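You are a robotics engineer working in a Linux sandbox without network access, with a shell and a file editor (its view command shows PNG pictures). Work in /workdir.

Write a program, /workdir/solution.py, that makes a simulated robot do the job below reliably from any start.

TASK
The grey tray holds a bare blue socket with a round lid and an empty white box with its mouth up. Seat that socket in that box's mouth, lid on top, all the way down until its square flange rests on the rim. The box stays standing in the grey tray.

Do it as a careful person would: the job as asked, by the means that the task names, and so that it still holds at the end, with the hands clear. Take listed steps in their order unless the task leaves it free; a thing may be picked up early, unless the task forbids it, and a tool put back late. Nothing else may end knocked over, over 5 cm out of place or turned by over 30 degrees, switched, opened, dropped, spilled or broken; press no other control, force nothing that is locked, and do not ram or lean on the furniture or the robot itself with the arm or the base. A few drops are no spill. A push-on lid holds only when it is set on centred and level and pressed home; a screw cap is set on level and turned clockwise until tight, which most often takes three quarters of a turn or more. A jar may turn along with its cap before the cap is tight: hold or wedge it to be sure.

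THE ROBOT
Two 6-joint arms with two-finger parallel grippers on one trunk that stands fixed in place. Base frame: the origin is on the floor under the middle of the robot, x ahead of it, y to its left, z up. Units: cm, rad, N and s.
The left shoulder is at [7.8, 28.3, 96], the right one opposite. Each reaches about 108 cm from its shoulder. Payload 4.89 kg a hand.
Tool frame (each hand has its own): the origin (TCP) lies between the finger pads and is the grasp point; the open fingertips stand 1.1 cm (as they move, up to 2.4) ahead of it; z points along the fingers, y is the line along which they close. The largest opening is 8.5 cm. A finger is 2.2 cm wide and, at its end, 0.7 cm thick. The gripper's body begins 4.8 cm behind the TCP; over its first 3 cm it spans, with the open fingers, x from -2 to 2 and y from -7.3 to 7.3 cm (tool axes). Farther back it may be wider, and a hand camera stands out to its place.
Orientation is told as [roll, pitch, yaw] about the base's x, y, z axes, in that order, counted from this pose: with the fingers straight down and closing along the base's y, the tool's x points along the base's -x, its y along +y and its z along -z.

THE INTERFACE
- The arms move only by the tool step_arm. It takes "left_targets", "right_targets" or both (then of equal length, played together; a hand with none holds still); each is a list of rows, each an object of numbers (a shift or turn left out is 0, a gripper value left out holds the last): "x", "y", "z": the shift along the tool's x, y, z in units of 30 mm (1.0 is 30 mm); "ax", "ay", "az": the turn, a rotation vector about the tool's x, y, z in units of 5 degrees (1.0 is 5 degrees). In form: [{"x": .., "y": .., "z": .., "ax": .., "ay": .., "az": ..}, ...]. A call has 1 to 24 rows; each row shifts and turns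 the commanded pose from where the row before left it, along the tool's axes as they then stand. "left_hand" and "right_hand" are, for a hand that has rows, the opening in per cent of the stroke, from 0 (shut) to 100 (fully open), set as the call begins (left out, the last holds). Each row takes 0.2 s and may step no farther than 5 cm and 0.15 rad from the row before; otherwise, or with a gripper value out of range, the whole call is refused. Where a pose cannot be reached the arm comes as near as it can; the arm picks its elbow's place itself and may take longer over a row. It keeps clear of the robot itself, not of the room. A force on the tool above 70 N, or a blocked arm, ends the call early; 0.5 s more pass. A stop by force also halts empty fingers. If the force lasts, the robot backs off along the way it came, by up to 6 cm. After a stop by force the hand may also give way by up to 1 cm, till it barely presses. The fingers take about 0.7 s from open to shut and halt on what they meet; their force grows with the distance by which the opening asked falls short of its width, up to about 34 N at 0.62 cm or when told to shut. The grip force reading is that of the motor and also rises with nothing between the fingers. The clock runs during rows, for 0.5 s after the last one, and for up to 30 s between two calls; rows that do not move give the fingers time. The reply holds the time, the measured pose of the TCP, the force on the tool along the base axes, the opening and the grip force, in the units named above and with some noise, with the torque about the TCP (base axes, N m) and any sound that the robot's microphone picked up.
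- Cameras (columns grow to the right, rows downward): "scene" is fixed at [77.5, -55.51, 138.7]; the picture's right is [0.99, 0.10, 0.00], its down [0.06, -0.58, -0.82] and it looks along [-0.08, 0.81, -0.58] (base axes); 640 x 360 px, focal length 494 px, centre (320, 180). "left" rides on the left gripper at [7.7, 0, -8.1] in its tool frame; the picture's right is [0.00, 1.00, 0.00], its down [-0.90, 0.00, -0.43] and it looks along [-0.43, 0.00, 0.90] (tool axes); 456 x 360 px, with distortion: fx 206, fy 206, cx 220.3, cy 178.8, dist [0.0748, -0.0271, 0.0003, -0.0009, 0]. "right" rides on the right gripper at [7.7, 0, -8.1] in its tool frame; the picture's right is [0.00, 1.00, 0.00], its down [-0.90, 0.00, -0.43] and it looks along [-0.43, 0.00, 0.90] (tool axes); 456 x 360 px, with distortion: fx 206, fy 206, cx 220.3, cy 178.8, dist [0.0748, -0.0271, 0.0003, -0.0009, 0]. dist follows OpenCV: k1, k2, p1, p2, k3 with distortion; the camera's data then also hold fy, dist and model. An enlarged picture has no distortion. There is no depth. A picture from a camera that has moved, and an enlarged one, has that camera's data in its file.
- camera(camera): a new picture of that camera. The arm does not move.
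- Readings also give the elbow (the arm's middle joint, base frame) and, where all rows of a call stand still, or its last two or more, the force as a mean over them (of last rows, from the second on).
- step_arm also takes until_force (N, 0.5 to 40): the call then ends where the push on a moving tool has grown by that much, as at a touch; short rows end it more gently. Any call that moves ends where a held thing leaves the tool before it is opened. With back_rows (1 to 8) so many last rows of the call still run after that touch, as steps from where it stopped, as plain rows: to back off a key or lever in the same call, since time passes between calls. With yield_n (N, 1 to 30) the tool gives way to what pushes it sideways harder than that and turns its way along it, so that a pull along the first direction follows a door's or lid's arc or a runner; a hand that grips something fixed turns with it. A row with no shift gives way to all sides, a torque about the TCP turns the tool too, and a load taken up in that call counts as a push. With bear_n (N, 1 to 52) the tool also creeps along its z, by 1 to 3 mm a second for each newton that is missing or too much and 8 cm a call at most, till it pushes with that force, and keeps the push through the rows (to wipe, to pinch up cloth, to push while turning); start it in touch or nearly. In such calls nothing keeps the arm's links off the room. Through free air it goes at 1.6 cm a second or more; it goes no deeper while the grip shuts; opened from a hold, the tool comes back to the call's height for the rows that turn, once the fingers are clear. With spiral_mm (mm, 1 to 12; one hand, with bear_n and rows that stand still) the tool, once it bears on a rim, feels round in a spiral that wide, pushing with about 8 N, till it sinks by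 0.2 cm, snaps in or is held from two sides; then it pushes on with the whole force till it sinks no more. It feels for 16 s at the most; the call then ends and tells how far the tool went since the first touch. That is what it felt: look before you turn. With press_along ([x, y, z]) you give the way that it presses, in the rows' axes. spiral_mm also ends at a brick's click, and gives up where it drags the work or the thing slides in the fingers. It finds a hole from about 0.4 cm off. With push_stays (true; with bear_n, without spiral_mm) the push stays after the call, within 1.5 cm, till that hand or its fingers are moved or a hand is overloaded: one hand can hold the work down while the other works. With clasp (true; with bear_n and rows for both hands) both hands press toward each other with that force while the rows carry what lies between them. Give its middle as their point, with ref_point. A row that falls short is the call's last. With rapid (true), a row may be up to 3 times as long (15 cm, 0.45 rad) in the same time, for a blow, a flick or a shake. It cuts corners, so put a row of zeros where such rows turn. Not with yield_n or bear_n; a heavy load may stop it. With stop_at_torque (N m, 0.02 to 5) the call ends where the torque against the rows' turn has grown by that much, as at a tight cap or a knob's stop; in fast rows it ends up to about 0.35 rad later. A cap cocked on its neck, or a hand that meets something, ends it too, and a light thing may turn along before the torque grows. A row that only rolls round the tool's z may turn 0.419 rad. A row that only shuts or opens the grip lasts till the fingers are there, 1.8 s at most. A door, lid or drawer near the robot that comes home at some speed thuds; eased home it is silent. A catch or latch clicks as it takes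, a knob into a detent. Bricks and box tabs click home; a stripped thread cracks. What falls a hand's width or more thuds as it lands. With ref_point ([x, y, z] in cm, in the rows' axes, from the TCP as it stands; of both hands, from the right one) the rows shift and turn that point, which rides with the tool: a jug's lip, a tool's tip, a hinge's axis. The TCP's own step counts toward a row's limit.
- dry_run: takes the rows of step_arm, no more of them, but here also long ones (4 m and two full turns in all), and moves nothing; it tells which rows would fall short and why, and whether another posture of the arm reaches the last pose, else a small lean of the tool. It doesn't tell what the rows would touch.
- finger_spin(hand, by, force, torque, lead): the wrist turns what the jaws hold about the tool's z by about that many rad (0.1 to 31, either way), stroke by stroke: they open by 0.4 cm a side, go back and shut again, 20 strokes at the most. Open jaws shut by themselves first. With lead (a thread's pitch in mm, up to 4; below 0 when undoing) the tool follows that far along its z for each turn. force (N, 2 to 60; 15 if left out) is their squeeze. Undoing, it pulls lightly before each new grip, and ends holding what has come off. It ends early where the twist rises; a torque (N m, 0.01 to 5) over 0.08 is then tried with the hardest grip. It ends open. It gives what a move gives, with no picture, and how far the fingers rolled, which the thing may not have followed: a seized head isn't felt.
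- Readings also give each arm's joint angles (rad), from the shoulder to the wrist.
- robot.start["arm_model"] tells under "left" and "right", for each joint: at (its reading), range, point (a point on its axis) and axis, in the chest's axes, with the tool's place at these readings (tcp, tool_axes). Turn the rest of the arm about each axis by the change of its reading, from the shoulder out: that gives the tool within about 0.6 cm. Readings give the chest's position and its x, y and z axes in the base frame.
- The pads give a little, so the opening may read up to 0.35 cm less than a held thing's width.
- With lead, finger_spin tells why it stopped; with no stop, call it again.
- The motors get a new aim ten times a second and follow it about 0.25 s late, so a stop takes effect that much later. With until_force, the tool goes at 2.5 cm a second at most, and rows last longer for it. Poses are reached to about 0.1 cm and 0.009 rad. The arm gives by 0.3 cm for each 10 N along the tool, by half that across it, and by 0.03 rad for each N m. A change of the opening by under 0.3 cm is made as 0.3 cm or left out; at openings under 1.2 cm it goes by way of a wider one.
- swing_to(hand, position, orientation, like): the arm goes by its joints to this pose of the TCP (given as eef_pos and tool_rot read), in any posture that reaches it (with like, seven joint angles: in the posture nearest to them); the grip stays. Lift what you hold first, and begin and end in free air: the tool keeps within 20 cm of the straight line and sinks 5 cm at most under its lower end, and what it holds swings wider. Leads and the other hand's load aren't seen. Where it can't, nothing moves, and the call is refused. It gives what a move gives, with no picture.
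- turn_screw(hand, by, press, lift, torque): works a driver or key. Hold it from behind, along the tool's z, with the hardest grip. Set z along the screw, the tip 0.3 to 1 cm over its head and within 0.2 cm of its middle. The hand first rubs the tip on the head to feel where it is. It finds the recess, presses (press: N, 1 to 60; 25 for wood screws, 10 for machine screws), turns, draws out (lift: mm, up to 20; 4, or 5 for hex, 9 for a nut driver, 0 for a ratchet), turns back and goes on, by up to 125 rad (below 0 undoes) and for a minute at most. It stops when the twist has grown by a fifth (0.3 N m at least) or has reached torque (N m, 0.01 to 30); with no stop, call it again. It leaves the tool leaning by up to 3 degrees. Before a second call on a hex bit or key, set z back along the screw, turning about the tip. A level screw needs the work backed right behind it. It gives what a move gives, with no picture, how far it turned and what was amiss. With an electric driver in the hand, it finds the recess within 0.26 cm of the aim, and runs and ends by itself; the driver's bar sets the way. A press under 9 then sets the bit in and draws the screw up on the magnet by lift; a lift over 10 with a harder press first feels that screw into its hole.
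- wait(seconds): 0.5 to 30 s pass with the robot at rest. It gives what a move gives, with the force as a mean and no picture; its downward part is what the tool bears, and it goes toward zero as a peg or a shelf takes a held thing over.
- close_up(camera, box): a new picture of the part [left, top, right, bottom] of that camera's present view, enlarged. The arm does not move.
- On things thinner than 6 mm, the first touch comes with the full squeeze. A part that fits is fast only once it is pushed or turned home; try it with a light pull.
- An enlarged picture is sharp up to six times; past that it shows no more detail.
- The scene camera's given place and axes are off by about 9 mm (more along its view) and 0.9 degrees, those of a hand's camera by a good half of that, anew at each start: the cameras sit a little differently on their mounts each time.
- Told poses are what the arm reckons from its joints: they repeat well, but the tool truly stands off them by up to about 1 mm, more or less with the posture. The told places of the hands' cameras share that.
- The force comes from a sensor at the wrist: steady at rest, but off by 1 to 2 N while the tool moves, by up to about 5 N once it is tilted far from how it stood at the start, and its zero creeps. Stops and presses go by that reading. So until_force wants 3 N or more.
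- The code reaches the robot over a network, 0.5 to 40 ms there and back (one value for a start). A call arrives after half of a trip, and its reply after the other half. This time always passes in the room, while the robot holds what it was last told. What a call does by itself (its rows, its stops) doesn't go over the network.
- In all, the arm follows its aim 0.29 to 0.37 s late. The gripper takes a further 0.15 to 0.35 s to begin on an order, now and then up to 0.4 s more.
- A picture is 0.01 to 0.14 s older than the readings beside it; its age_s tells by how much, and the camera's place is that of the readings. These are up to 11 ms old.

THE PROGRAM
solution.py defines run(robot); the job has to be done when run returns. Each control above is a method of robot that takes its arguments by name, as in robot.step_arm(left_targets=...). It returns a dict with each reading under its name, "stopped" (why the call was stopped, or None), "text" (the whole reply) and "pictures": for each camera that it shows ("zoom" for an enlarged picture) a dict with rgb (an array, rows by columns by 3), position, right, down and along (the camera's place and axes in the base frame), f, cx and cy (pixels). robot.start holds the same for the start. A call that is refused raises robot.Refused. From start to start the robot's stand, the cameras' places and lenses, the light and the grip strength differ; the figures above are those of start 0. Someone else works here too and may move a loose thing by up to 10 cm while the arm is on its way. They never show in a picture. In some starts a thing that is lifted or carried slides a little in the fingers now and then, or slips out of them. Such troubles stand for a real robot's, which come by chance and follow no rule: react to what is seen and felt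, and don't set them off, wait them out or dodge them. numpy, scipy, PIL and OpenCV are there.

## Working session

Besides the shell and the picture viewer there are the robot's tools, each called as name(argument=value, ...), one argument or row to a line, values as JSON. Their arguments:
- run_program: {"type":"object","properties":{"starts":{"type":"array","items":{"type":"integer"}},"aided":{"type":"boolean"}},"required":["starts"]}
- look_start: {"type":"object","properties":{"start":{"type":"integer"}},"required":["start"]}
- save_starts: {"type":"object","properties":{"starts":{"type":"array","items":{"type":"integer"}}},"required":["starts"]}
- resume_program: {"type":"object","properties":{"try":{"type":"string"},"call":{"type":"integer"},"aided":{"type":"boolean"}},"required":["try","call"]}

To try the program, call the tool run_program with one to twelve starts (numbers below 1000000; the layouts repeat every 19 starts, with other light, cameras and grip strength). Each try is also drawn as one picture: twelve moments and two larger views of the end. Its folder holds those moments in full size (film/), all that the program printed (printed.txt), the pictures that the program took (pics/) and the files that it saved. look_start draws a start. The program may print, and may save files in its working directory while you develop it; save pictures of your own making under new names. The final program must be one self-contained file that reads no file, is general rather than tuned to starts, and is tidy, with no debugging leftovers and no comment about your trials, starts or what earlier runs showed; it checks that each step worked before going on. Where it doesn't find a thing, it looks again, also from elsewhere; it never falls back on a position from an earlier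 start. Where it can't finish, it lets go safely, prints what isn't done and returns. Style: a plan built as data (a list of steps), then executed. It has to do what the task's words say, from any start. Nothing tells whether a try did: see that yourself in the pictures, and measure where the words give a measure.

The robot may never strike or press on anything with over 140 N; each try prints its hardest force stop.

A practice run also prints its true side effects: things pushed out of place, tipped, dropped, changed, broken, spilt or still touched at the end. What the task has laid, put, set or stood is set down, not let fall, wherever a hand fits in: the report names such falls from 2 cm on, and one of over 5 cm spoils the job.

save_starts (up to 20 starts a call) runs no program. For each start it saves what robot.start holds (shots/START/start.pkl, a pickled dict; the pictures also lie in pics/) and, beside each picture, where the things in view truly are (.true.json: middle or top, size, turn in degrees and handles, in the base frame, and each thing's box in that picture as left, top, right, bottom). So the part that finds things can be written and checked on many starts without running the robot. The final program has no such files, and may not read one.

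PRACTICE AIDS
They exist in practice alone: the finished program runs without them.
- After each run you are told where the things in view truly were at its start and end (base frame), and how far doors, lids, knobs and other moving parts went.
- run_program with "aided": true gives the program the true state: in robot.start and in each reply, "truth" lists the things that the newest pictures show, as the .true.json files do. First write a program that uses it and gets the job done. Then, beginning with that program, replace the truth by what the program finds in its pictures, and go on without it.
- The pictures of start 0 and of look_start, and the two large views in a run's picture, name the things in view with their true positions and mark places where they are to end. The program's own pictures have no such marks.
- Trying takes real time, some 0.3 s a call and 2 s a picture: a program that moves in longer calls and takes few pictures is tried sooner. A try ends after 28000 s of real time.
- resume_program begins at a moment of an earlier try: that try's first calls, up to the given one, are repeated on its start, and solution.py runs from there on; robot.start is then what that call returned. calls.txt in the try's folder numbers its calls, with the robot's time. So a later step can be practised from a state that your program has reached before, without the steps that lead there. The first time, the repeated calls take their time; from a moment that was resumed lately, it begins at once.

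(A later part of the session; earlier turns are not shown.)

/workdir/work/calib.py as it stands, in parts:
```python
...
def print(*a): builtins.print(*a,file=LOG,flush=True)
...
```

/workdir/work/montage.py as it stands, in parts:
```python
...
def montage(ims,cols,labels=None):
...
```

```bash
cd /workdir; cat work/aided.py; cat work/fing.py; cat work/ba.py; cat work/calib.py; cat work/drop.py
```

```text
import builtins
LOG=open('trace.txt','w')
def print(*a): builtins.print(*a,file=LOG,flush=True)
def run(robot):
    D=np.radians
    a=Arm(robot,'right'); log=[]
    def truth(r): return {t['name']:t for t in r['truth'][::-1]}
    def look(tag):
        r=robot.camera(camera='right'); T=truth(r); log.append((tag,r))
        s=T.get('lidded socket'); b=T.get('socket box mouth'); l=T.get('socket lid')
        print('#',tag,'t',a.r['time_s'],'S',s and (s['centre'],s['yaw'],s['tilt']),'B',b and (b['top'],b['yaw']),'lid',l and l['now'],'tcp',np.round(a.p,2),'w',a.r['right_grip_width'],a.r['right_grip_force'])
        return s,b
    def zoom(P,half=3.8):
        pic=[r for t,r in log if t!='zoom'][-1]['pictures']['right']
        c=project(pic,P)[0]; d=(P-pic['position'])@pic['along']; h=pic['f']*half/d
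        try: log.append(('zoom',robot.close_up(camera='right',box=[int(max(0,c[0]-h*1.25)),int(max(0,c[1]-h)),int(min(456,c[0]+h*1.25)),int(min(360,c[1]+h))])))
        except robot.Refused: pass
    def frame(s):
        h=D(s['yaw']+90); return np.array(s['centre'])-0.1*np.array([np.cos(h),np.sin(h),0]),h
    T=truth(robot.start); s=T['lidded socket']; b=T['socket box mouth']
    th=D(48)
    a.move([68,-12,100],tool(0,D(30),False))
    spin(a,-2.6)
    S,h=frame(s)
    a.move(S+[-8,0,10],tool(0,th))
    try:
      for attempt in range(3):
        for k in range(4):
            s,b2=look('pre'); b=b2 or b; S,h=frame(s); zoom(S+[0,0,1]); zoom(np.array(b['top'])+[0,0,2.4])
            if s['tilt']>10: builtins.print('TOPPLED'); return
            h=min(h,D(5))
            R=tool(h,th)
            corner=np.array([S[0],S[1],81.12])
            G=corner-R@np.array([-1.1,0,2.21])
            a.move(G+[0,0,2.5],R,opening=64)
            s,_=look('hover')
            if np.linalg.norm(frame(s)[0]-S)>0.2: continue
            zoom(S+[0,0,1])
            a.move(G,R,step=1.5)
            break
        a.step([{}],opening=0)
        s,_=look('gripped')
        a.move(G+[0,0,4.9],R,step=1.5)
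        s,b2=look('lifted'); b=b2 or b
        def lost():
            if s is None or s['centre'][2]<83.5:
                builtins.print('LOST',s); a.step([{}],opening=100); a.move(a.p+[-4,0,3],a.R); return True
        if lost(): continue
        zoom(frame(s)[0]+[0,0,1])
        for k in range(2):
            S,h=frame(s); B=np.array(b['top']); hb=D(b['yaw']+90)
            Rz=Rot.from_euler('z',hb-h).as_matrix()
            a.move(np.r_[B[:2],84.9]+Rz@(a.p-S),Rz@a.R,step=2)
            s,b2=look('over'); b=b2 or b
            if s is None or s['centre'][2]<83.5: break
        if lost(): continue
        a.move(a.p-[0,0,4],a.R,step=0.4,until_force=4)
        look('touch'); 
        a.step([{},{}],opening=64)
        a.move(a.p+[-5,0,4],a.R)
        look('end'); zoom(B+[0,0,2],5)
        break
    finally:
      pickle.dump(log,open('log.pkl','wb'))
      a.move(a.p+[-5,0,8],a.R); a.move([55,-20,100],tool(0,D(0)));robot.camera(camera='right')
import sys,pickle; sys.path.insert(0,'work')
from eng import *
from scipy.optimize import least_squares
from montage import montage
np.set_printoptions(precision=3,suppress=True,linewidth=200)
ba=pickle.load(open('work/ba.pkl','rb'))
hw=4.25;tip=1.1
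SEG=np.array([[(0.6,hw,tip),(-0.6,hw,tip)],[(-1.1,hw,tip-0.7),(-1.1,hw,tip-3.4)],[(0.97,hw+0.6,tip-0.13),(0.97,hw+0.25,tip-0.13)],
 [(0.7,hw+1.35,tip-3.0),(0.7,hw+1.35,tip-2.2)],[(1.0,1.45,-4.8),(1.0,0.85,-4.8)],[(1.0,0.6,-4.85),(1.0,0.15,-4.97)],[(-1.1,hw+0.08,tip-3.75),(-1.1,hw+0.3,tip-3.75)]])
NP=[8,12,5,6,8,5,3]
def pts(S):
    P=[];Tg=[];I=[]
    for k,((a,b),n) in enumerate(zip(S,NP)):
        P+=list(np.linspace(a,b,n)); Tg+=[(b-a)/np.linalg.norm(b-a)]*n; I+=[k]*n
    P=np.array(P);Tg=np.array(Tg); m=[1,-1,1]
    return np.r_[P,P*m],np.r_[Tg,-Tg*m],np.array(I+I)
def norm(v,P,Tg):
    uv=v.project(P); t=v.project(P+0.01*Tg)-uv; n=np.c_[-t[:,1],t[:,0]]; return uv,n/np.linalg.norm(n,axis=1)[:,None]
data=[];ims=[]
for st in ba:
    l=[l for l in pickle.load(open(f'runs/007_start{st}/log.pkl','rb')) if l['tag']=='fingers'][0]
    v=View(l['zoom']); M=np.linalg.inv(toolT(l['read'],'right'))@v.T; v.T=M@nudge(np.eye(4),ba[st][:6])
    g=-40*np.log(grey(v.rgb)+10); data.append((st,v,M,g))
def shifted(x):
    S=SEG.copy(); cam=np.array([7.7,0,-8.1])
    for k in range(len(S)):
        d=S[k,1]-S[k,0]; d/=np.linalg.norm(d); ray=S[k].mean(0)-cam; n=np.cross(d,ray); n/=np.linalg.norm(n); e=np.cross(n,d)
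        S[k,0]+=x[3*k]*n+x[3*k+1]*e+x[3*k+2]*n; S[k,1]+=x[3*k]*n+x[3*k+1]*e-x[3*k+2]*n
    return S
x=np.zeros(3*len(SEG)); cams=np.zeros((len(data),6))
for reach in (10,6,3,2):
    P,Tg,I=pts(shifted(x)); obs=[]
    for (st,v,M,g),c in zip(data,cams):
        v.T=M@nudge(np.eye(4),ba[st][:6]+c)
        uv,n=norm(v,P,Tg); off,s=match(g,uv,n,reach); obs.append((uv+off[:,None]*n,n,s>2))
    def res(y):
        P,_,_=pts(shifted(y[:len(x)])); o=[y[:len(x)]*np.tile([1,3,10],len(SEG))]
        for (st,v,M,g),(tg,n,ok),c in zip(data,obs,y[len(x):].reshape(-1,6)):
            v.T=M@nudge(np.eye(4),ba[st][:6]+c); o.append(((v.project(P)-tg)*n).sum(1)[ok]); o.append(c/np.r_[[0.05]*3,[0.002]*3]*0.7)
        return np.concatenate(o)
    r=least_squares(res,np.r_[x,cams.ravel()],loss='soft_l1',f_scale=max(0.7,reach/4)); x=r.x[:len(x)]; cams=r.x[len(x):].reshape(-1,6)
    print(np.median(np.abs(r.fun)))
print(x.reshape(-1,3)); print(np.round(shifted(x),3).tolist()); print(cams*[1,1,1,57,57,57])
P,Tg,I=pts(shifted(x))
for (st,v,M,g),c in zip(data,cams):
    v.T=M@nudge(np.eye(4),ba[st][:6]+c); uv,n=norm(v,P,Tg); off,s=match(g,uv,n,3)
    print(st,[ '%.1f/%.0f'%(np.median(off[I==k]),np.median(s[I==k])) for k in range(len(SEG))])
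    im=cv2.resize(v.rgb[:,:,::-1],None,fx=2,fy=2)
    for u,m in zip(uv,n): cv2.line(im,tuple(np.int32(2*u+.5)),tuple(np.int32(2*u+.5+6*m)),(0,0,255))
    ims.append(im)
cv2.imwrite('work/m1.png',montage(ims[:2],2))
import sys,pickle; sys.path.insert(0,'work')
from eng import *
from scipy.optimize import least_squares
from montage import montage
np.set_printoptions(precision=3,suppress=True,linewidth=200)
out={}
for st in (0,1,3,4,6,9,17,20):
    L=[l for l in pickle.load(open(f'runs/007_start{st}/log.pkl','rb')) if l['tag']=='box']
    B=[t for t in L[0]['truth'] if t['name']=='socket box mouth'][0]['top']; B=np.array(B)+[0,0,2.4]
    V=[View(l['zoom']) for l in L]; T0=[v.T.copy() for v in V]; G=[grey(v.rgb) for v in V]
    M=[np.linalg.inv(toolT(l['read'],'right'))@T for l,T in zip(L,T0)]
    if st==0: print('mount',M[0], 'spread',np.std([m[:3,3] for m in M],0))
    # per-view free fit
    obs=[]
    P,N=rim()
    for v,g in zip(V,G):
        T=frame(p=B)
        best=None
        uv,n=normals(v,T,P,N); 
        gx=cv2.Sobel(grey(v.rgb,2),cv2.CV_32F,1,0); gy=cv2.Sobel(grey(v.rgb,2),cv2.CV_32F,0,1)
        for du in range(-50,51,2):
            for dv in range(-50,51,2):
                q=np.clip(np.round(uv+[du,dv]).astype(int),0,[455,359]); sc=-np.tanh((gx[q[:,1],q[:,0]]*n[:,0]+gy[q[:,1],q[:,0]]*n[:,1])/30).sum()
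                if best is None or sc>best[0]: best=(sc,du,dv)
        d=(B-v.T[:3,3])@v.T[:3,2]; T[:3,3]+=v.T[:3,:2]@np.array(best[1:])*d/v.f
        for reach in (6,4,3,2,2):
            uv,n=normals(v,T,P,N); off,s=match(g,uv,n,reach); ok=s>3; tg=uv+off[:,None]*n
            r=least_squares(lambda d:((v.project(apply(nudge(T,d),P))-tg)*n).sum(1)[ok],np.zeros(6),loss='cauchy',f_scale=reach/5)
            T=nudge(T,r.x)
        obs.append((tg,n,ok,np.median(np.abs(r.fun))))
    def res(x):
        P,N=rim(2.5,*x[10:14]); T=frame(Rot.from_euler('z',x[9]).as_matrix(),B+x[6:9]); o=[]
        for v,T1,(tg,n,ok,_) in zip(V,T0,obs):
            v.T=T1@nudge(np.eye(4),x[:6]); o.append(((v.project(apply(T,P))-tg)*n).sum(1)[ok])
        return np.concatenate(o)
    r=least_squares(res,np.r_[np.zeros(10),0.5,2.3,1.9,0.12],loss='cauchy',f_scale=0.7)
    print(st,'cam',r.x[:3],np.degrees(r.x[3:6]),'box',r.x[6:9],'%.2f'%np.degrees(r.x[9]),'dims',r.x[10:],'res %.2f'%np.median(np.abs(r.fun)),'single %.2f'%np.max([o[3] for o in obs]))
    out[st]=r.x
pickle.dump(out,open('work/ba.pkl','wb'))
import builtins
LOG=open('trace.txt','w')
def print(*a): builtins.print(*a,file=LOG,flush=True)
def run(robot):
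    D=np.radians
    a=Arm(robot,'right'); b=Arm(robot,'left'); log=[]
    def shot(arm,tag,P=None,half=3.8,box=None):
        r=robot.camera(camera=arm.hand); pic=r['pictures'][arm.hand]
        if P is not None:
            c=project(pic,P)[0]; d=(P-pic['position'])@pic['along']; h=pic['f']*half/d
            box=[int(max(0,c[0]-h*1.25)),int(max(0,c[1]-h)),int(min(456,c[0]+h*1.25)),int(min(360,c[1]+h))]
        z=robot.close_up(camera=arm.hand,box=box)['pictures']['zoom']
        log.append(dict(tag=tag,hand=arm.hand,wide=pic,zoom=z,read={k:v for k,v in arm.r.items() if k not in('pictures','text','truth')},truth=r.get('truth')))
    T={t['name']:t for t in robot.start['truth'][::-1]}
    B=np.array(T['socket box mouth']['top'])+[0,0,2.4]
    if robot.start['left_eef_pos'][0]==63.23:
        Rl=tool(D(-90),D(64.5),False)
        b.move([60,22,108],Rl)
        a.move([60,-15,100],tool(0,0,False))
        shot(b,'side',np.array([60,-15,108.]),14)
        a.step([{}],opening=64); shot(b,'side',np.array([60,-15,102.]),6)
        a.move([60,-15,100],tool(D(90),0,False))
        shot(b,'front',np.array([60,-15,108.]),14)
        shot(b,'front',np.array([60,-15,102.]),6)
        a.step([{}],opening=100); shot(b,'front',np.array([60,-15,102.]),6)
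        shot(b,'arm',np.array([55,-15,118.]),25)
        b.move([55,30,108],tool(0,0,False))
    a.move([68,-12,100],tool(0,D(30),False))
    spin(a,-2.6)
    a.move([80,-25,92],tool(0,D(40)))
    shot(a,'fingers',box=[60,130,396,360]); shot(a,'fingersL',box=[60,200,180,320]); shot(a,'fingersR',box=[265,200,385,320])
    a.step([{}],opening=64); shot(a,'fingers',box=[60,130,396,360]); a.step([{}],opening=100)
    for off,hd,t in (([-8,0,6],0,48),([-6,-5,6],0,48),([-6,3,5],-15,48),([-12,2,7],-25,45),([-13,0,7],0,30),([-14,-2,8],5,25),([-6,-2,7],5,60),([-9,-4,9],0,68),([-12,-3,6],-40,50)):
        a.move(B+off,tool(D(hd),D(t))); a.step([{}]); shot(a,'box',B)
    pickle.dump(log,open('log.pkl','wb'))
    a.move(a.p+[-5,0,8],a.R); a.move([55,-20,100],tool(0,D(0)));robot.camera(camera='right')
import builtins
LOG=open('trace.txt','w')
def print(*a): builtins.print(*a,file=LOG,flush=True)
def run(robot):
    D=np.radians
    rng=np.random.default_rng(int(robot.start['left_eef_pos'][0]*100))
    a=Arm(robot,'right'); log=[]
    def truth(r): return {t['name']:t for t in r['truth'][::-1]}
    def look(tag):
        r=robot.camera(camera='right'); T=truth(r); log.append((tag,r))
        s=T.get('lidded socket'); b=T.get('socket box mouth'); l=T.get('socket lid')
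        print('#',tag,'t',a.r['time_s'],'S',s and (s['centre'],s['yaw'],s['tilt'],s['foot_top_z']),'lid',l and (l['now'],l['centre'],l['axis']))
        return s,b
    def zoom(P,half=3.8):
        pic=[r for t,r in log if t!='zoom'][-1]['pictures']['right']
        c=project(pic,P)[0]; d=(P-pic['position'])@pic['along']; h=pic['f']*half/d
        try: log.append(('zoom',robot.close_up(camera='right',box=[int(max(0,c[0]-h*1.25)),int(max(0,c[1]-h)),int(min(456,c[0]+h*1.25)),int(min(360,c[1]+h))])))
        except robot.Refused: pass
    def frame(s):
        h=D(s['yaw']+90); return np.array(s['centre'])-0.1*np.array([np.cos(h),np.sin(h),0]),h
    T=truth(robot.start); s=T['lidded socket']; b=T['socket box mouth']
    th=D(48)
    a.move([68,-12,100],tool(0,D(30),False))
    spin(a,-2.6)
    S,h=frame(s); home=S+[-2,1,0]
    try:
      for attempt in range(6):
        for k in range(4):
            a.move(S+[-8,0,10],tool(0,th))
            s,b2=look('pre'); b=b2 or b; S,h=frame(s); zoom(S)
            if s['tilt']>10:
                builtins.print('TOPPLED',attempt)
                for off,hd,t in (([-6,0,4],0,48),([-6,5,5],-25,48),([-8,-5,6],0,48),([-12,0,4],0,30)):
                    a.move(S+off,tool(D(hd),D(t))); look('side'); zoom(S)
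                return
            h=np.clip(h,D(-25),D(5))
            R=tool(h,th)
            G=np.array([S[0],S[1],81.12])-R@np.array([-1.1,0,2.21])
            a.move(G+[0,0,2.5],R,opening=64)
            s,_=look('hover')
            if np.linalg.norm(frame(s)[0]-S)>0.2: continue
            a.move(G,R,step=1.5)
            break
        a.step([{}],opening=0)
        a.move(G+[0,0,4.7],R,step=1.5)
        tilt=[0,8,15,22,30,40][attempt]; ang=rng.uniform(-1,1)*np.pi
        Q=Rot.from_rotvec(D(tilt)*np.array([np.cos(ang)*0.6,np.sin(ang),0])).as_matrix()
        a.move(home+[0,0,4.7]+Q@(G-S),Q@tool(0,th))
        look('held %d'%tilt)
        r=a.step([{}]+[{}]*5,opening=80); print(r['text'][-200:])
        a.move(a.p+[-2,0,5],a.R); S=home
    finally:
      pickle.dump(log,open('log.pkl','wb'))
      a.move(a.p+[-5,0,8],a.R); a.move([55,-20,100],tool(0,D(0)));robot.camera(camera='right')
```

View /workdir/start0/pics/000_scene.png

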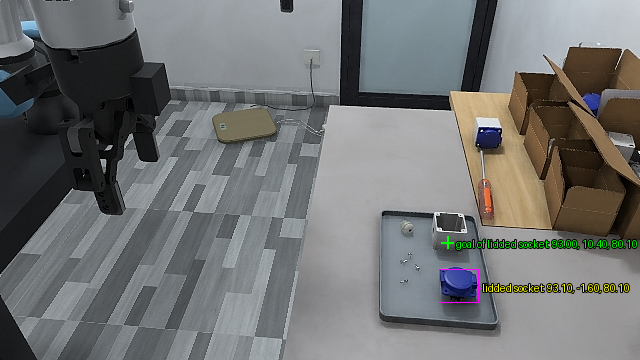

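```bash
cd /workdir; cat work/col.py; cat work/montage.py; python3 - <<'E'
import pickle,sys,cv2
sys.path.insert(0,'work')
from montage import montage
L=pickle.load(open('runs/005_start5/log.pkl','rb'))
ims=[];lab=[]
for t,r in L:
    p=list(r['pictures'].values())[0]
    ims.append(p['rgb'][:,:,::-1].copy()); lab.append(t)
print(lab)
cv2.imwrite('work/m1.png',montage(ims[:12],4,lab[:12]))
print(L[0][1]['truth'])
E
```

```text
import sys,pickle,json; sys.path.insert(0,'work')
from eng import *
from montage import montage
ims=[]
for st in range(39):
    d=pickle.load(open(f'shots/{st}/start.pkl','rb')); v=View(d['pictures']['scene'])
    T=json.load(open(f'shots/{st}/pics/000_scene.true.json'))['things']
    S=np.array([t for t in T if t['name']=='lidded socket'][0]['centre'])
    im=cv2.GaussianBlur(v.rgb.astype(np.float32),(0,0),1.2); cool=(im[...,2]-im[...,0])/(im[...,2]+im[...,0]+10)
    def at(o):
        u=np.round(v.project(S+o)).astype(int); u=np.clip(u,0,[639,359]); return cool[u[1],u[0]],im[u[1],u[0]].mean()
    print(st,'med %.3f'%np.median(cool),'tray %.3f %.0f'%at([-8,-2,-1.8]),'table %.3f %.0f'%at([-15,0,-2]),'|',end=' ' if st%2==0 else '\n')
    if st%3==0: ims.append(cv2.resize(cv2.applyColorMap(np.uint8(np.clip((cool-np.median(cool))*1000+128,0,255)),cv2.COLORMAP_JET),None,fx=.6,fy=.6))
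cv2.imwrite('work/m1.png',montage(ims[:12],4))
import sys,cv2,numpy as np
def montage(ims,cols,labels=None):
    h=max(i.shape[0] for i in ims); w=max(i.shape[1] for i in ims)
    rows=(len(ims)+cols-1)//cols
    M=np.zeros((rows*h,cols*w,3),np.uint8)
    for k,i in enumerate(ims):
        i=i.copy()
        if labels: cv2.putText(i,str(labels[k]),(4,16),0,0.55,(0,255,255),1,cv2.LINE_AA)
        M[k//cols*h:k//cols*h+i.shape[0],k%cols*w:k%cols*w+i.shape[1]]=i
    return M
if __name__=='__main__':
    out=sys.argv[1]; cols=int(sys.argv[2]); fs=sys.argv[3:]
    cv2.imwrite(out,montage([cv2.imread(f) for f in fs],cols,[f[-28:] for f in fs]))
['pre', 'zoom', 'zoom', 'hover', 'pre', 'zoom', 'zoom', 'hover', 'zoom', 'gripped', 'lifted', 'zoom', 'over', 'over', 'touch', 'end', 'zoom']
[{'name': 'lidded socket', 'centre': [98.1, -6.6, 80.1], 'size': [5.0, 5.2, 3.7], 'yaw': -90.0, 'tilt': 0, 'foot_top_z': [78.3, 82.0]}, {'name': 'socket box mouth', 'top': [98.0, 5.4, 80.1], 'size': [4.3, 4.3], 'yaw': -90.0}, {'name': 'socket lid', 'centre': [97.9, -6.6, 81.8], 'handles': [[95.5, -6.6, 81.7]], 'moves': 'turns', 'axis': [0.0, 1.0, 0.0], 'pivot': [100.3, -6.6, 81.7], 'now': -0.0, 'shut_open': [0.0, 115.0]}, {'name': 'screw', 'centre': [90.3, -4.9, 78.5], 'size': [0.6, 0.6, 1.3], 'yaw': 88.0, 'tilt': 82, 'foot_top_z': [78.0, 79.0]}, {'name': 'screw', 'centre': [92.5, -1.6, 78.5], 'size': [0.6, 0.6, 1.3], 'yaw': -2.0, 'tilt': 82, 'foot_top_z': [78.0, 79.0]}, {'name': 'screw', 'centre': [90.5, -0.6, 78.5], 'size': [0.6, 0.6, 1.3], 'yaw': -87.0, 'tilt': 82, 'foot_top_z': [78.0, 79.0]}, {'name': 'screw', 'centre': [91.5, 0.6, 78.5], 'size': [0.6, 0.6, 1.3], 'yaw': 158.0, 'tilt': 82, 'foot_top_z': [78.0, 79.0]}, {'name': 'grey parts tray', 'centre': [95.0, -0.6, 78.7], 'size': [24.0, 17.0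, 1.4], 'yaw': -90.0, 'tilt': 0, 'foot_top_z': [78.0, 79.4]}, {'name': 'socket box', 'centre': [98.0, 5.4, 80.4], 'size': [5.0, 5.0, 4.2], 'yaw': -90.0, 'tilt': 0, 'foot_top_z': [78.3, 82.5]}, {'name': 'cable gland', 'centre': [91.1, 7.2, 79.2], 'size': [1.8, 2.1, 2.0], 'yaw': 125.0, 'tilt': 91, 'foot_top_z': [78.3, 80.2]}, {'name': 'cross-head screwdriver', 'centre': [107.0, 23.4, 79.2], 'size': [2.3, 2.7, 24.0], 'yaw': -96.0, 'tilt': 90, 'foot_top_z': [78.0, 80.3], 'handles': [[106.2, 15.7, 79.2]]}, {'name': 'gasket carton right flap', 'centre': [121.5, 10.1, 85.5], 'handles': [[121.5, 10.1, 86.9]], 'moves': 'turns', 'axis': [0.99, -0.14, 0.0], 'pivot': [121.5, 10.1, 83.2], 'now': 0.0, 'shut_open': [-90.0, 0.0]}, {'name': 'gasket carton front flap', 'centre': [117.8, 17.3, 85.8], 'handles': [[117.6, 17.3, 87.2]], 'moves': 'turns', 'axis': [-0.14, -0.99, 0.0], 'pivot': [118.1, 17.2, 83.5], 'now': 8.0, 'shut_open': [-90.0, 8.0]}, {'name': 'socket lid', 'centre': [126.4, -14.0, 83.5], 'handles': [[124.0, -14.0, 83.4]], 'moves': 'turns', 'axis': [0.0, 1.0, 0.0], 'pivot': [128.8, -14.0, 83.3], 'now': -0.0, 'shut_open': [0.0, 115.0]}, {'name': 'gasket', 'centre': [126.5, -14.0, 82.3], 'size': [5.0, 5.0, 0.1], 'yaw': -90.0, 'tilt': 0, 'foot_top_z': [82.2, 82.3]}, {'name': 'lidded socket', 'centre': [126.6, -14.0, 81.8], 'size': [5.0, 5.2, 3.7], 'yaw': -90.0, 'tilt': 0, 'foot_top_z': [79.9, 83.6]}]
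```

View /workdir/work/m1.png

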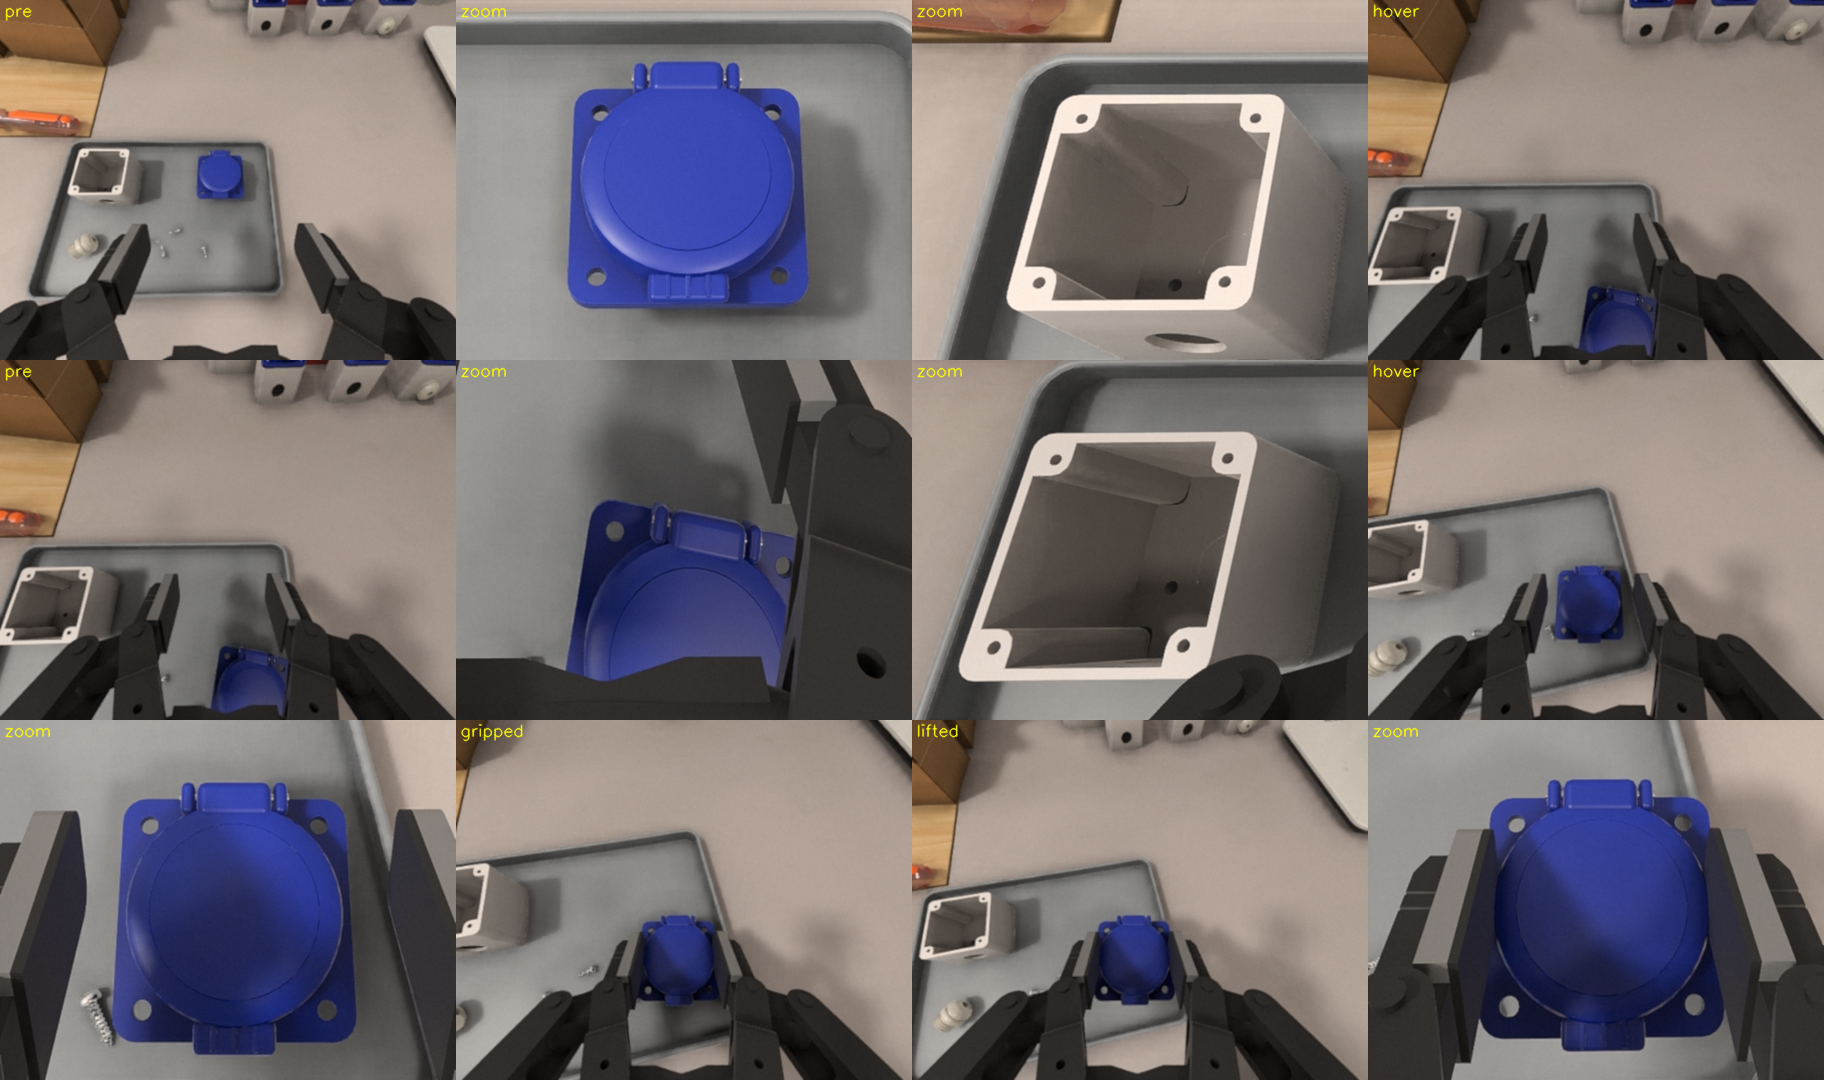

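```bash
mkdir -p /workdir/src; cd /workdir; cat > src/a_geometry.py <<'E'
"""Seat the bare blue socket in the mouth of the white box that stands in the grey tray.

Lengths are in cm, angles in rad and forces in N. A pose is a 4 x 4 matrix in the base frame.
"""
from itertools import product

import cv2
import numpy as np
from scipy.ndimage import map_coordinates
from scipy.spatial import ConvexHull
from scipy.spatial.transform import Rotation

# ---------------------------------------------------------------------------- poses

UP = np.array([0.0, 0.0, 1.0])
FINGERS_DOWN = np.diag([-1.0, 1.0, -1.0])
deg = np.radians
norm = np.linalg.norm
inv = np.linalg.inv


def turn(vector):
    return Rotation.from_rotvec(vector).as_matrix()


def frame(axes=np.eye(3), origin=(0, 0, 0)):
    pose = np.eye(4)
    pose[:3, :3], pose[:3, 3] = axes, origin
    return pose


def place(pose, points):
    return np.asarray(points) @ pose[:3, :3].T + pose[:3, 3]


def shifted(pose, shift):
    return frame(pose[:3, :3], pose[:3, 3] + shift)


def nudged(pose, step):
    """The pose moved by step[:3] and turned about its own origin by step[3:]."""
    return frame(turn(step[3:]) @ pose[:3, :3], pose[:3, 3] + step[:3])


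def difference(start, end):
    """The step that nudges one pose into another."""
    swing = Rotation.from_matrix(end[:3, :3] @ start[:3, :3].T).as_rotvec()
    return np.r_[end[:3, 3] - start[:3, 3], swing]


def close(a, b, distance, angle):
    step = difference(a, b)
    return norm(step[:3]) < distance and norm(step[3:]) < angle


def tilt_of(pose):
    return np.arccos(np.clip(pose[2, 2], -1, 1))


def yaw_of(pose):
    return np.arctan2(pose[1, 0] - pose[0, 1], pose[0, 0] + pose[1, 1])


def upright(origin, yaw):
    return frame(turn(yaw * UP), origin)


# ---------------------------------------------------------------------------- shapes


class Solid:
    """A convex piece, given by its corners."""

    def __init__(self, *corners):
        self.corners = np.concatenate(corners).astype(float)
        self.planes = np.unique(ConvexHull(self.corners).equations.round(6), axis=0)

    def distance(self, points):
        """How far the points lie outside (never too much); below zero inside."""
        return (points @ self.planes[:, :3].T + self.planes[:, 3]).max(-1)

    def entry(self, eye, points):
        """Where the rays from the eye (0) through the points (1) enter; infinite for a miss."""
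        slope = (points - eye) @ self.planes[:, :3].T
        at = -(self.planes[:, :3] @ eye + self.planes[:, 3]) / np.where(slope == 0, 1e-9, slope)
        enters = np.where(slope < 0, at, 0).max(1)
        leaves = np.where(slope >= 0, at, np.inf).min(1)
        return np.where(enters < leaves, enters, np.inf)


def block(xs, ys, zs):
    return np.array(list(product(xs, ys, zs)), float)


def ring(radius, z, centre=(0, 0), count=32):
    angles = np.arange(count) * 2 * np.pi / count
    return np.c_[np.c_[np.cos(angles), np.sin(angles)] * radius + centre, np.full(count, z)]


def rounded_square(half, radius, z):
    arc = np.linspace(0, np.pi / 2, 6)
    corner = np.c_[np.c_[np.cos(arc), np.sin(arc)] * radius + half - radius, np.full(6, z)]
    return np.concatenate([corner @ turn(k * np.pi / 2 * UP).T for k in range(4)])


def along_edges(starts, ends, spacing=0.12):
    """Evenly spaced points on line segments, with the direction of the line at each."""
    lengths = norm(ends - starts, axis=1)
    total = np.cumsum(lengths)
    at = np.arange(spacing / 2, total[-1], spacing)
    index = np.searchsorted(total, at)
    directions = (ends - starts)[index] / lengths[index, None]
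    return ends[index] - directions * (total[index] - at)[:, None], directions


def along_loop(corners):
    return along_edges(corners, np.roll(corners, -1, 0))


def joined(outlines):
    return tuple(np.concatenate(column) for column in zip(*outlines))


E
cat > src/b_models.py <<'E'
# The socket's frame lies in the middle of the flange's underside, z to the lid, x to the hinge.
HALF_SIDE = 2.5
FLANGE_THICKNESS = 0.3
LID_RADIUS = 2.2
BODY_DEPTH = 2.4
HOLES = [(x, y) for x in (-1.9, 1.9) for y in (-1.9, 1.9)]
HOLE_RADIUS = 0.18
FLANGE = Solid(rounded_square(HALF_SIDE, 0.45, 0), rounded_square(HALF_SIDE, 0.45, FLANGE_THICKNESS))
LID = Solid(ring(LID_RADIUS, 0.3), ring(LID_RADIUS, 1.15), ring(1.9, 1.4))
HINGE = Solid(block((2.05, 2.7), (-1.05, 1.05), (0.9, 1.2)), block((2.1, 2.5), (-1.05, 1.05), (0.3, 1.4)))
TAB = Solid(block((-2.55, -2.0), (-0.8, 0.8), (0.85, 1.1)))
BODY = Solid(ring(1.75, 0), ring(1.75, -1.45), ring(1.3, -BODY_DEPTH))
BLUE_PARTS = (FLANGE, LID, HINGE, TAB)

# The box's frame lies in the middle of its rim, z up.
BOX_HEIGHT = 4.2
BOX_WALL = 0.22
BOX = Solid(rounded_square(HALF_SIDE, 0.42, 0), rounded_square(HALF_SIDE, 0.42, -BOX_HEIGHT))


def rim_outline():
    """The edges of the box's rim: outside, inside between the corner posts, and screw holes."""
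    inner = block([HALF_SIDE - BOX_WALL], (-1.3, 1.3), [0])
    sides = np.array([inner @ turn(k * np.pi / 2 * UP).T for k in range(4)])
    return joined([along_loop(BOX.corners[BOX.corners[:, 2] == 0]),
                   along_edges(sides[:, 1], sides[:, 0])]
                  + [along_loop(ring(0.12, 0, hole)[::-1]) for hole in HOLES])


# The gripper, in the tool's frame.
STROKE = 8.5


def fingertip(width):
    """How far the fingertips stand ahead of the TCP at this opening."""
    return np.sqrt(5.75 ** 2 - (width / 2 - 0.55) ** 2) - 3.3


def finger_outline():
    """Edges of the fully open gripper that its own camera sees against the table."""
    edges = np.array([[(0.6, 4.25, 1.1), (-0.6, 4.25, 1.1)],
                      [(-1.1, 4.25, 0.4), (-1.1, 4.25, -2.3)],
                      [(0.97, 4.85, 0.97), (0.97, 4.5, 0.97)],
                      [(0.7, 5.6, -1.9), (0.7, 5.6, -1.1)],
                      [(-1.1, 4.33, -2.65), (-1.1, 4.55, -2.65)],
                      [(0.97, 1.45, -4.8), (0.97, 0.85, -4.8)],
                      [(1.0, 0.6, -4.85), (1.0, 0.15, -4.98)]])
    mirrored = edges[:, ::-1] * [1, -1, 1]
    edges = np.concatenate([edges, mirrored])
    return along_edges(edges[:, 0], edges[:, 1], 0.06)


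def hand_solids(width):
    """The fingers with their links, then the palm, the camera and the wrist behind them."""
    half, tip = width / 2, fingertip(width)
    finger = [[block((-1.1, 1.1), (half, half + 0.7), (tip - 3.75, tip))],
              [block((-0.7, 0.7), (half + 0.7, half + 1.15), [tip - 0.6]),
               block((-0.7, 0.7), (half + 0.7, half + 1.35), (tip - 1.05, tip - 3.75))],
              [block((-2, 2), (half + 0.1, half + 1.5), [tip - 3.2]),
               block((-2, 2), (half, half + 3.1), (tip - 4.3, tip - 5)),
               block((-2, 2), (1.0, 4.5), [-7.8])]]
    fingers = [Solid(np.concatenate(part) * [1, side, 1]) for part in finger for side in (1, -1)]
    return fingers + [Solid(block((-1, 1), (-1.6, 1.6), [-4.8]), block((-3, 3), (-3.8, 3.8), [-9.7]))]


E
cat > src/c_vision.py <<'E'
# ---------------------------------------------------------------------------- pictures


class View:
    """A picture without distortion, with the pose of its camera (x right, y down, z along)."""

    def __init__(self, picture, mount=np.eye(4)):
        axes = np.array([picture["right"], picture["down"], picture["along"]]).T
        self.pose = frame(Rotation.from_matrix(axes).as_matrix(), picture["position"]) @ mount
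        self.eye = self.pose[:3, 3]
        self.focal = np.array([picture["f"], picture.get("fy", picture["f"])])
        self.centre = np.array([picture["cx"], picture["cy"]]) - 0.5
        self.matrix = np.r_[np.c_[np.diag(self.focal), self.centre], [UP]]
        self.rgb = np.asarray(picture["rgb"], np.float32)
        if picture.get("dist") is not None:
            self.rgb = cv2.undistort(self.rgb, self.matrix, np.array(picture["dist"], float))
        self.size = np.array(self.rgb.shape[1::-1])
        red, green, blue = cv2.split(cv2.GaussianBlur(self.rgb, (0, 0), 0.8))
        self.grey = (red + green + blue) / 3
        self.blue = blue - (red + green) / 2
        self.is_blue = blue - np.maximum(red, green) > 0.25 * (blue + 40)
        self.cool = (blue - red) / (blue + red + 10)

    def depth(self, points):
        return (np.asarray(points) - self.eye) @ self.pose[:3, 2]

    def project(self, points):
        local = (np.asarray(points) - self.eye) @ self.pose[:3, :3]
        return self.focal * local[..., :2] / np.maximum(local[..., 2:], 0.1) + self.centre

    def point(self, pixel, depth):
        return place(self.pose, np.r_[(pixel - self.centre) / self.focal, 1] * depth)

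    def shows(self, pixels, margin=3):
        return ((pixels > margin) & (pixels < self.size - 1 - margin)).all(-1)


def sample(image, pixels):
    return map_coordinates(image, [pixels[..., 1], pixels[..., 0]], order=1, mode="nearest")


def edge_normals(view, pose, points, directions):
    """Where an outline lies in the picture, and its normals from the bright side to the dark."""
    pixels = view.project(place(pose, points))
    ahead = view.project(place(pose, points + 0.01 * directions)) - pixels
    return pixels, ahead[:, ::-1] * [-1, 1] / (norm(ahead, axis=1)[:, None] + 1e-9)


def find_edges(image, pixels, normals, reach):
    """The steepest fall of the image along each normal: its offset, and whether there is one."""
    offsets = np.arange(-reach - 1.5, reach + 1.6, 0.5)
    rays = pixels[:, None] + offsets[:, None] * normals[:, None]
    sideways = (normals[:, ::-1] * [-1, 1])[:, None]
    profile = sum(sample(image, rays + k * sideways) for k in (-1, 0, 1)) / 3
    fall = profile[:, :-2] - profile[:, 2:]
    best = fall[:, 1:-1].argmax(1) + 1
    before, peak, after = (fall[np.arange(len(fall)), best + k] for k in (-1, 0, 1))
    between = 0.25 * (before - after) / np.minimum(before - 2 * peak + after, -1e-9)
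    found = (peak >= np.maximum(before, after)) & (peak > 2)
    return np.where(found, offsets[best + 1] + between, 0), found


def fit_outline(sights, pose, prior, stiffness, reaches=(12, 8, 5, 3, 2, 2)):
    """Move a pose till its outline lies on the edges in the pictures.

    Each sight is (view, image, outline), where outline(view, pose) gives points and directions.
    The pose is drawn to the prior with the stiffness, in pixels for each cm and rad.
    Returns the pose and the share of the outline that found its edge.
    """
    probes = 1e-4 * np.eye(6)
    for reach in reaches:
        slopes, errors, count = [], [], 1
        for view, image, outline in sights:
            points, directions = outline(view, pose)
            pixels, normals = edge_normals(view, pose, points, directions)
            offsets, found = find_edges(image, pixels, normals, reach)
            count += view.shows(pixels).sum()
            found &= view.shows(pixels)
            moved = np.array([view.project(place(nudged(pose, probe), points)) for probe in probes])
            slopes.append(((moved - pixels) * normals).sum(2).T[found] / 1e-4)
            errors.append(offsets[found])
        slopes, errors = np.concatenate(slopes), np.concatenate(errors)
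        spring = np.diag(np.square(stiffness))
        step = np.zeros(6)
        for _ in range(6):
            weighted = slopes.T / (1 + ((errors - slopes @ step) / (0.3 * reach)) ** 2)
            step = np.linalg.solve(weighted @ slopes + spring,
                                   weighted @ errors + spring @ difference(pose, prior))
        pose = nudged(pose, step)
    return pose, (np.abs(errors - slopes @ step) < 1.5).sum() / count


def slide_to_edges(view, image, outline, pose, shifts):
    """Of these shifts of the pose, the one that lays the outline best on the picture's edges."""
    smooth = cv2.GaussianBlur(image, (0, 0), 2)
    points, directions = outline(view, pose)
    normals = edge_normals(view, pose, points, directions)[1]
    pixels = view.project(place(pose, points) + shifts[:, None])
    fall = sample(smooth, pixels - normals) - sample(smooth, pixels + normals)
    return shifted(pose, shifts[(np.tanh(fall / 6) * view.shows(pixels)).sum(1).argmax()])


def grid(extent, spacing):
    steps = np.arange(-extent, extent + spacing / 2, spacing)
    return block(steps, steps, steps)


def camera_mount(view, tool):
    """How the hand's camera truly sits, from its own open fingers; None if they are not found."""
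    edges = finger_outline()
    sight = (view, -view.grey, lambda *_: edges)
    seen = tool
    for extent, spacing in ((1.5, 0.15), (0.15, 0.05)):
        seen = slide_to_edges(*sight, seen, grid(extent, spacing))
    seen, share = fit_outline([sight], seen, tool, [1] * 3 + [100] * 3, (5, 4, 3, 2, 2))
    return inv(view.pose) @ tool @ inv(seen) @ view.pose, share
E
cat > build.sh <<'E'
cd /workdir; cat src/[a-z]_*.py > ${1:-work/sol.py}
E
sh build.sh; cat > work/t_mount.py <<'E'
import sys,pickle,time; sys.path.insert(0,'work')
from sol import *
np.set_printoptions(precision=2,suppress=True,linewidth=200)
def toolT(read,hand='right'): return frame(Rotation.from_euler('xyz',read[hand+'_tool_rot']).as_matrix()@FINGERS_DOWN,read[hand+'_eef_pos'])
ba=pickle.load(open('work/ba.pkl','rb'))
for st in ba:
    l=[l for l in pickle.load(open(f'runs/007_start{st}/log.pkl','rb')) if l['tag']=='fingers'][0]
    t=time.time(); M,sh=camera_mount(View(l['zoom']),toolT(l['read']))
    d=difference(np.eye(4),M); e=d-ba[st][:6]
    Mb=nudged(np.eye(4),ba[st][:6])
    pts=np.array([[0,3,12.],[-8,0,15]])
    print(st,'%.2f'%sh,ba[st][:6]*[1,1,1,57,57,57],'err',e*[1,1,1,57,57,57],(place(M,pts)-place(Mb,pts)).ravel(),'%.2f'%(time.time()-t))
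E
python3 work/t_mount.py
```

```text
0 1.00 [ 0.53 -0.24 -0.56 -0.15 -0.38  0.06] err [-0.08  0.03  0.06  0.01  0.12 -0.15] [-0.04  0.03  0.06 -0.04  0.05  0.08] 0.56
1 0.99 [ 0.19  0.1   0.56  0.28 -0.7   0.17] err [-0.06  0.    0.09 -0.26  0.22 -0.06] [-0.01  0.06  0.07  0.    0.08  0.12] 0.42
3 0.92 [ 0.14 -0.41  0.25  0.04 -0.09  0.2 ] err [ 0.05  0.4  -0.14  2.22 -0.1  -0.1 ] [ 0.03 -0.07 -0.03  0.02 -0.17 -0.17] 0.44
4 0.99 [-0.46  0.07  1.06  0.35  0.17 -0.4 ] err [ 0.   -0.05 -0.02 -0.11 -0.12 -0.05] [-0.02 -0.02 -0.03 -0.03 -0.01 -0.04] 0.41
6 0.96 [-0.34 -0.08 -0.12 -0.58  0.27 -0.13] err [-0.07  0.05  0.03  0.1   0.07 -0.12] [-0.05  0.03  0.03 -0.05  0.04  0.04] 0.39
9 0.96 [-0.02 -0.19 -0.51  0.19 -0.56 -0.05] err [-0.06  0.    0.09 -0.09  0.14 -0.07] [-0.03  0.02  0.09 -0.03  0.04  0.11] 0.45
17 0.98 [-0.54 -0.01  0.35 -0.36 -0.32  0.17] err [ 0.01  0.16  0.09  0.09  0.01 -0.11] [0.02 0.14 0.09 0.02 0.15 0.09] 0.85
20 1.00 [ 0.11  0.74  0.63 -0.02 -0.19  0.27] err [-0.13 -0.06  0.06 -0.11  0.17  0.11] [-0.1  -0.04  0.06 -0.08 -0.05  0.09] 0.80
```

```bash
cd /workdir; sed -i 's/\[1\] \* 3 + \[100\] \* 3/[3] * 3 + [400] * 3/' src/c_vision.py; sh build.sh; cat >> work/t_mount.py <<'E'
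from montage import montage
ims=[]
for st in (3,17):
    l=[l for l in pickle.load(open(f'runs/007_start{st}/log.pkl','rb')) if l['tag']=='fingers'][0]
    M,sh=camera_mount(View(l['zoom']),toolT(l['read'])); v=View(l['zoom'],M)
    uv,n=edge_normals(v,toolT(l['read']),*finger_outline())
    im=cv2.resize(l['zoom']['rgb'][:,:,::-1],None,fx=2,fy=2)
    for u,m in zip(uv,n): cv2.line(im,tuple(np.int32(2*u+.5)),tuple(np.int32(2*u+.5+6*m)),(0,0,255))
    ims.append(im)
cv2.imwrite('work/m1.png',montage(ims,2))
E
python3 work/t_mount.py
```

```text
0 1.00 [ 0.53 -0.24 -0.56 -0.15 -0.38  0.06] err [-0.11  0.05  0.05  0.11  0.27 -0.18] [-0.05  0.03  0.06 -0.04  0.05  0.09] 1.02
1 0.99 [ 0.19  0.1   0.56  0.28 -0.7   0.17] err [-0.14 -0.    0.09 -0.29  0.57 -0.23] [-0.01  0.06  0.07  0.01  0.11  0.17] 0.83
3 0.64 [ 0.14 -0.41  0.25  0.04 -0.09  0.2 ] err [-0.    0.09 -0.09  0.    0.14 -0.15] [ 0.03  0.09 -0.09  0.03  0.12 -0.08] 0.86
4 0.99 [-0.46  0.07  1.06  0.35  0.17 -0.4 ] err [ 0.05 -0.08 -0.01 -0.32 -0.28  0.11] [-0.02 -0.01 -0.03 -0.03 -0.01 -0.05] 0.92
6 0.96 [-0.34 -0.08 -0.12 -0.58  0.27 -0.13] err [-0.    0.1   0.01  0.43 -0.18  0.03] [-0.04  0.01  0.04 -0.05 -0.02 -0.01] 0.64
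9 0.98 [-0.02 -0.19 -0.51  0.19 -0.56 -0.05] err [-0.11 -0.01  0.09 -0.17  0.36 -0.11] [-0.03  0.03  0.08 -0.02  0.05  0.14] 0.40
17 0.96 [-0.54 -0.01  0.35 -0.36 -0.32  0.17] err [-0.03  0.18  0.09  0.27  0.2  -0.2 ] [0.02 0.13 0.1  0.02 0.14 0.12] 0.50
20 1.00 [ 0.11  0.74  0.63 -0.02 -0.19  0.27] err [-0.15 -0.05  0.06 -0.03  0.26  0.01] [-0.1  -0.04  0.06 -0.08 -0.04  0.1 ] 0.41
```

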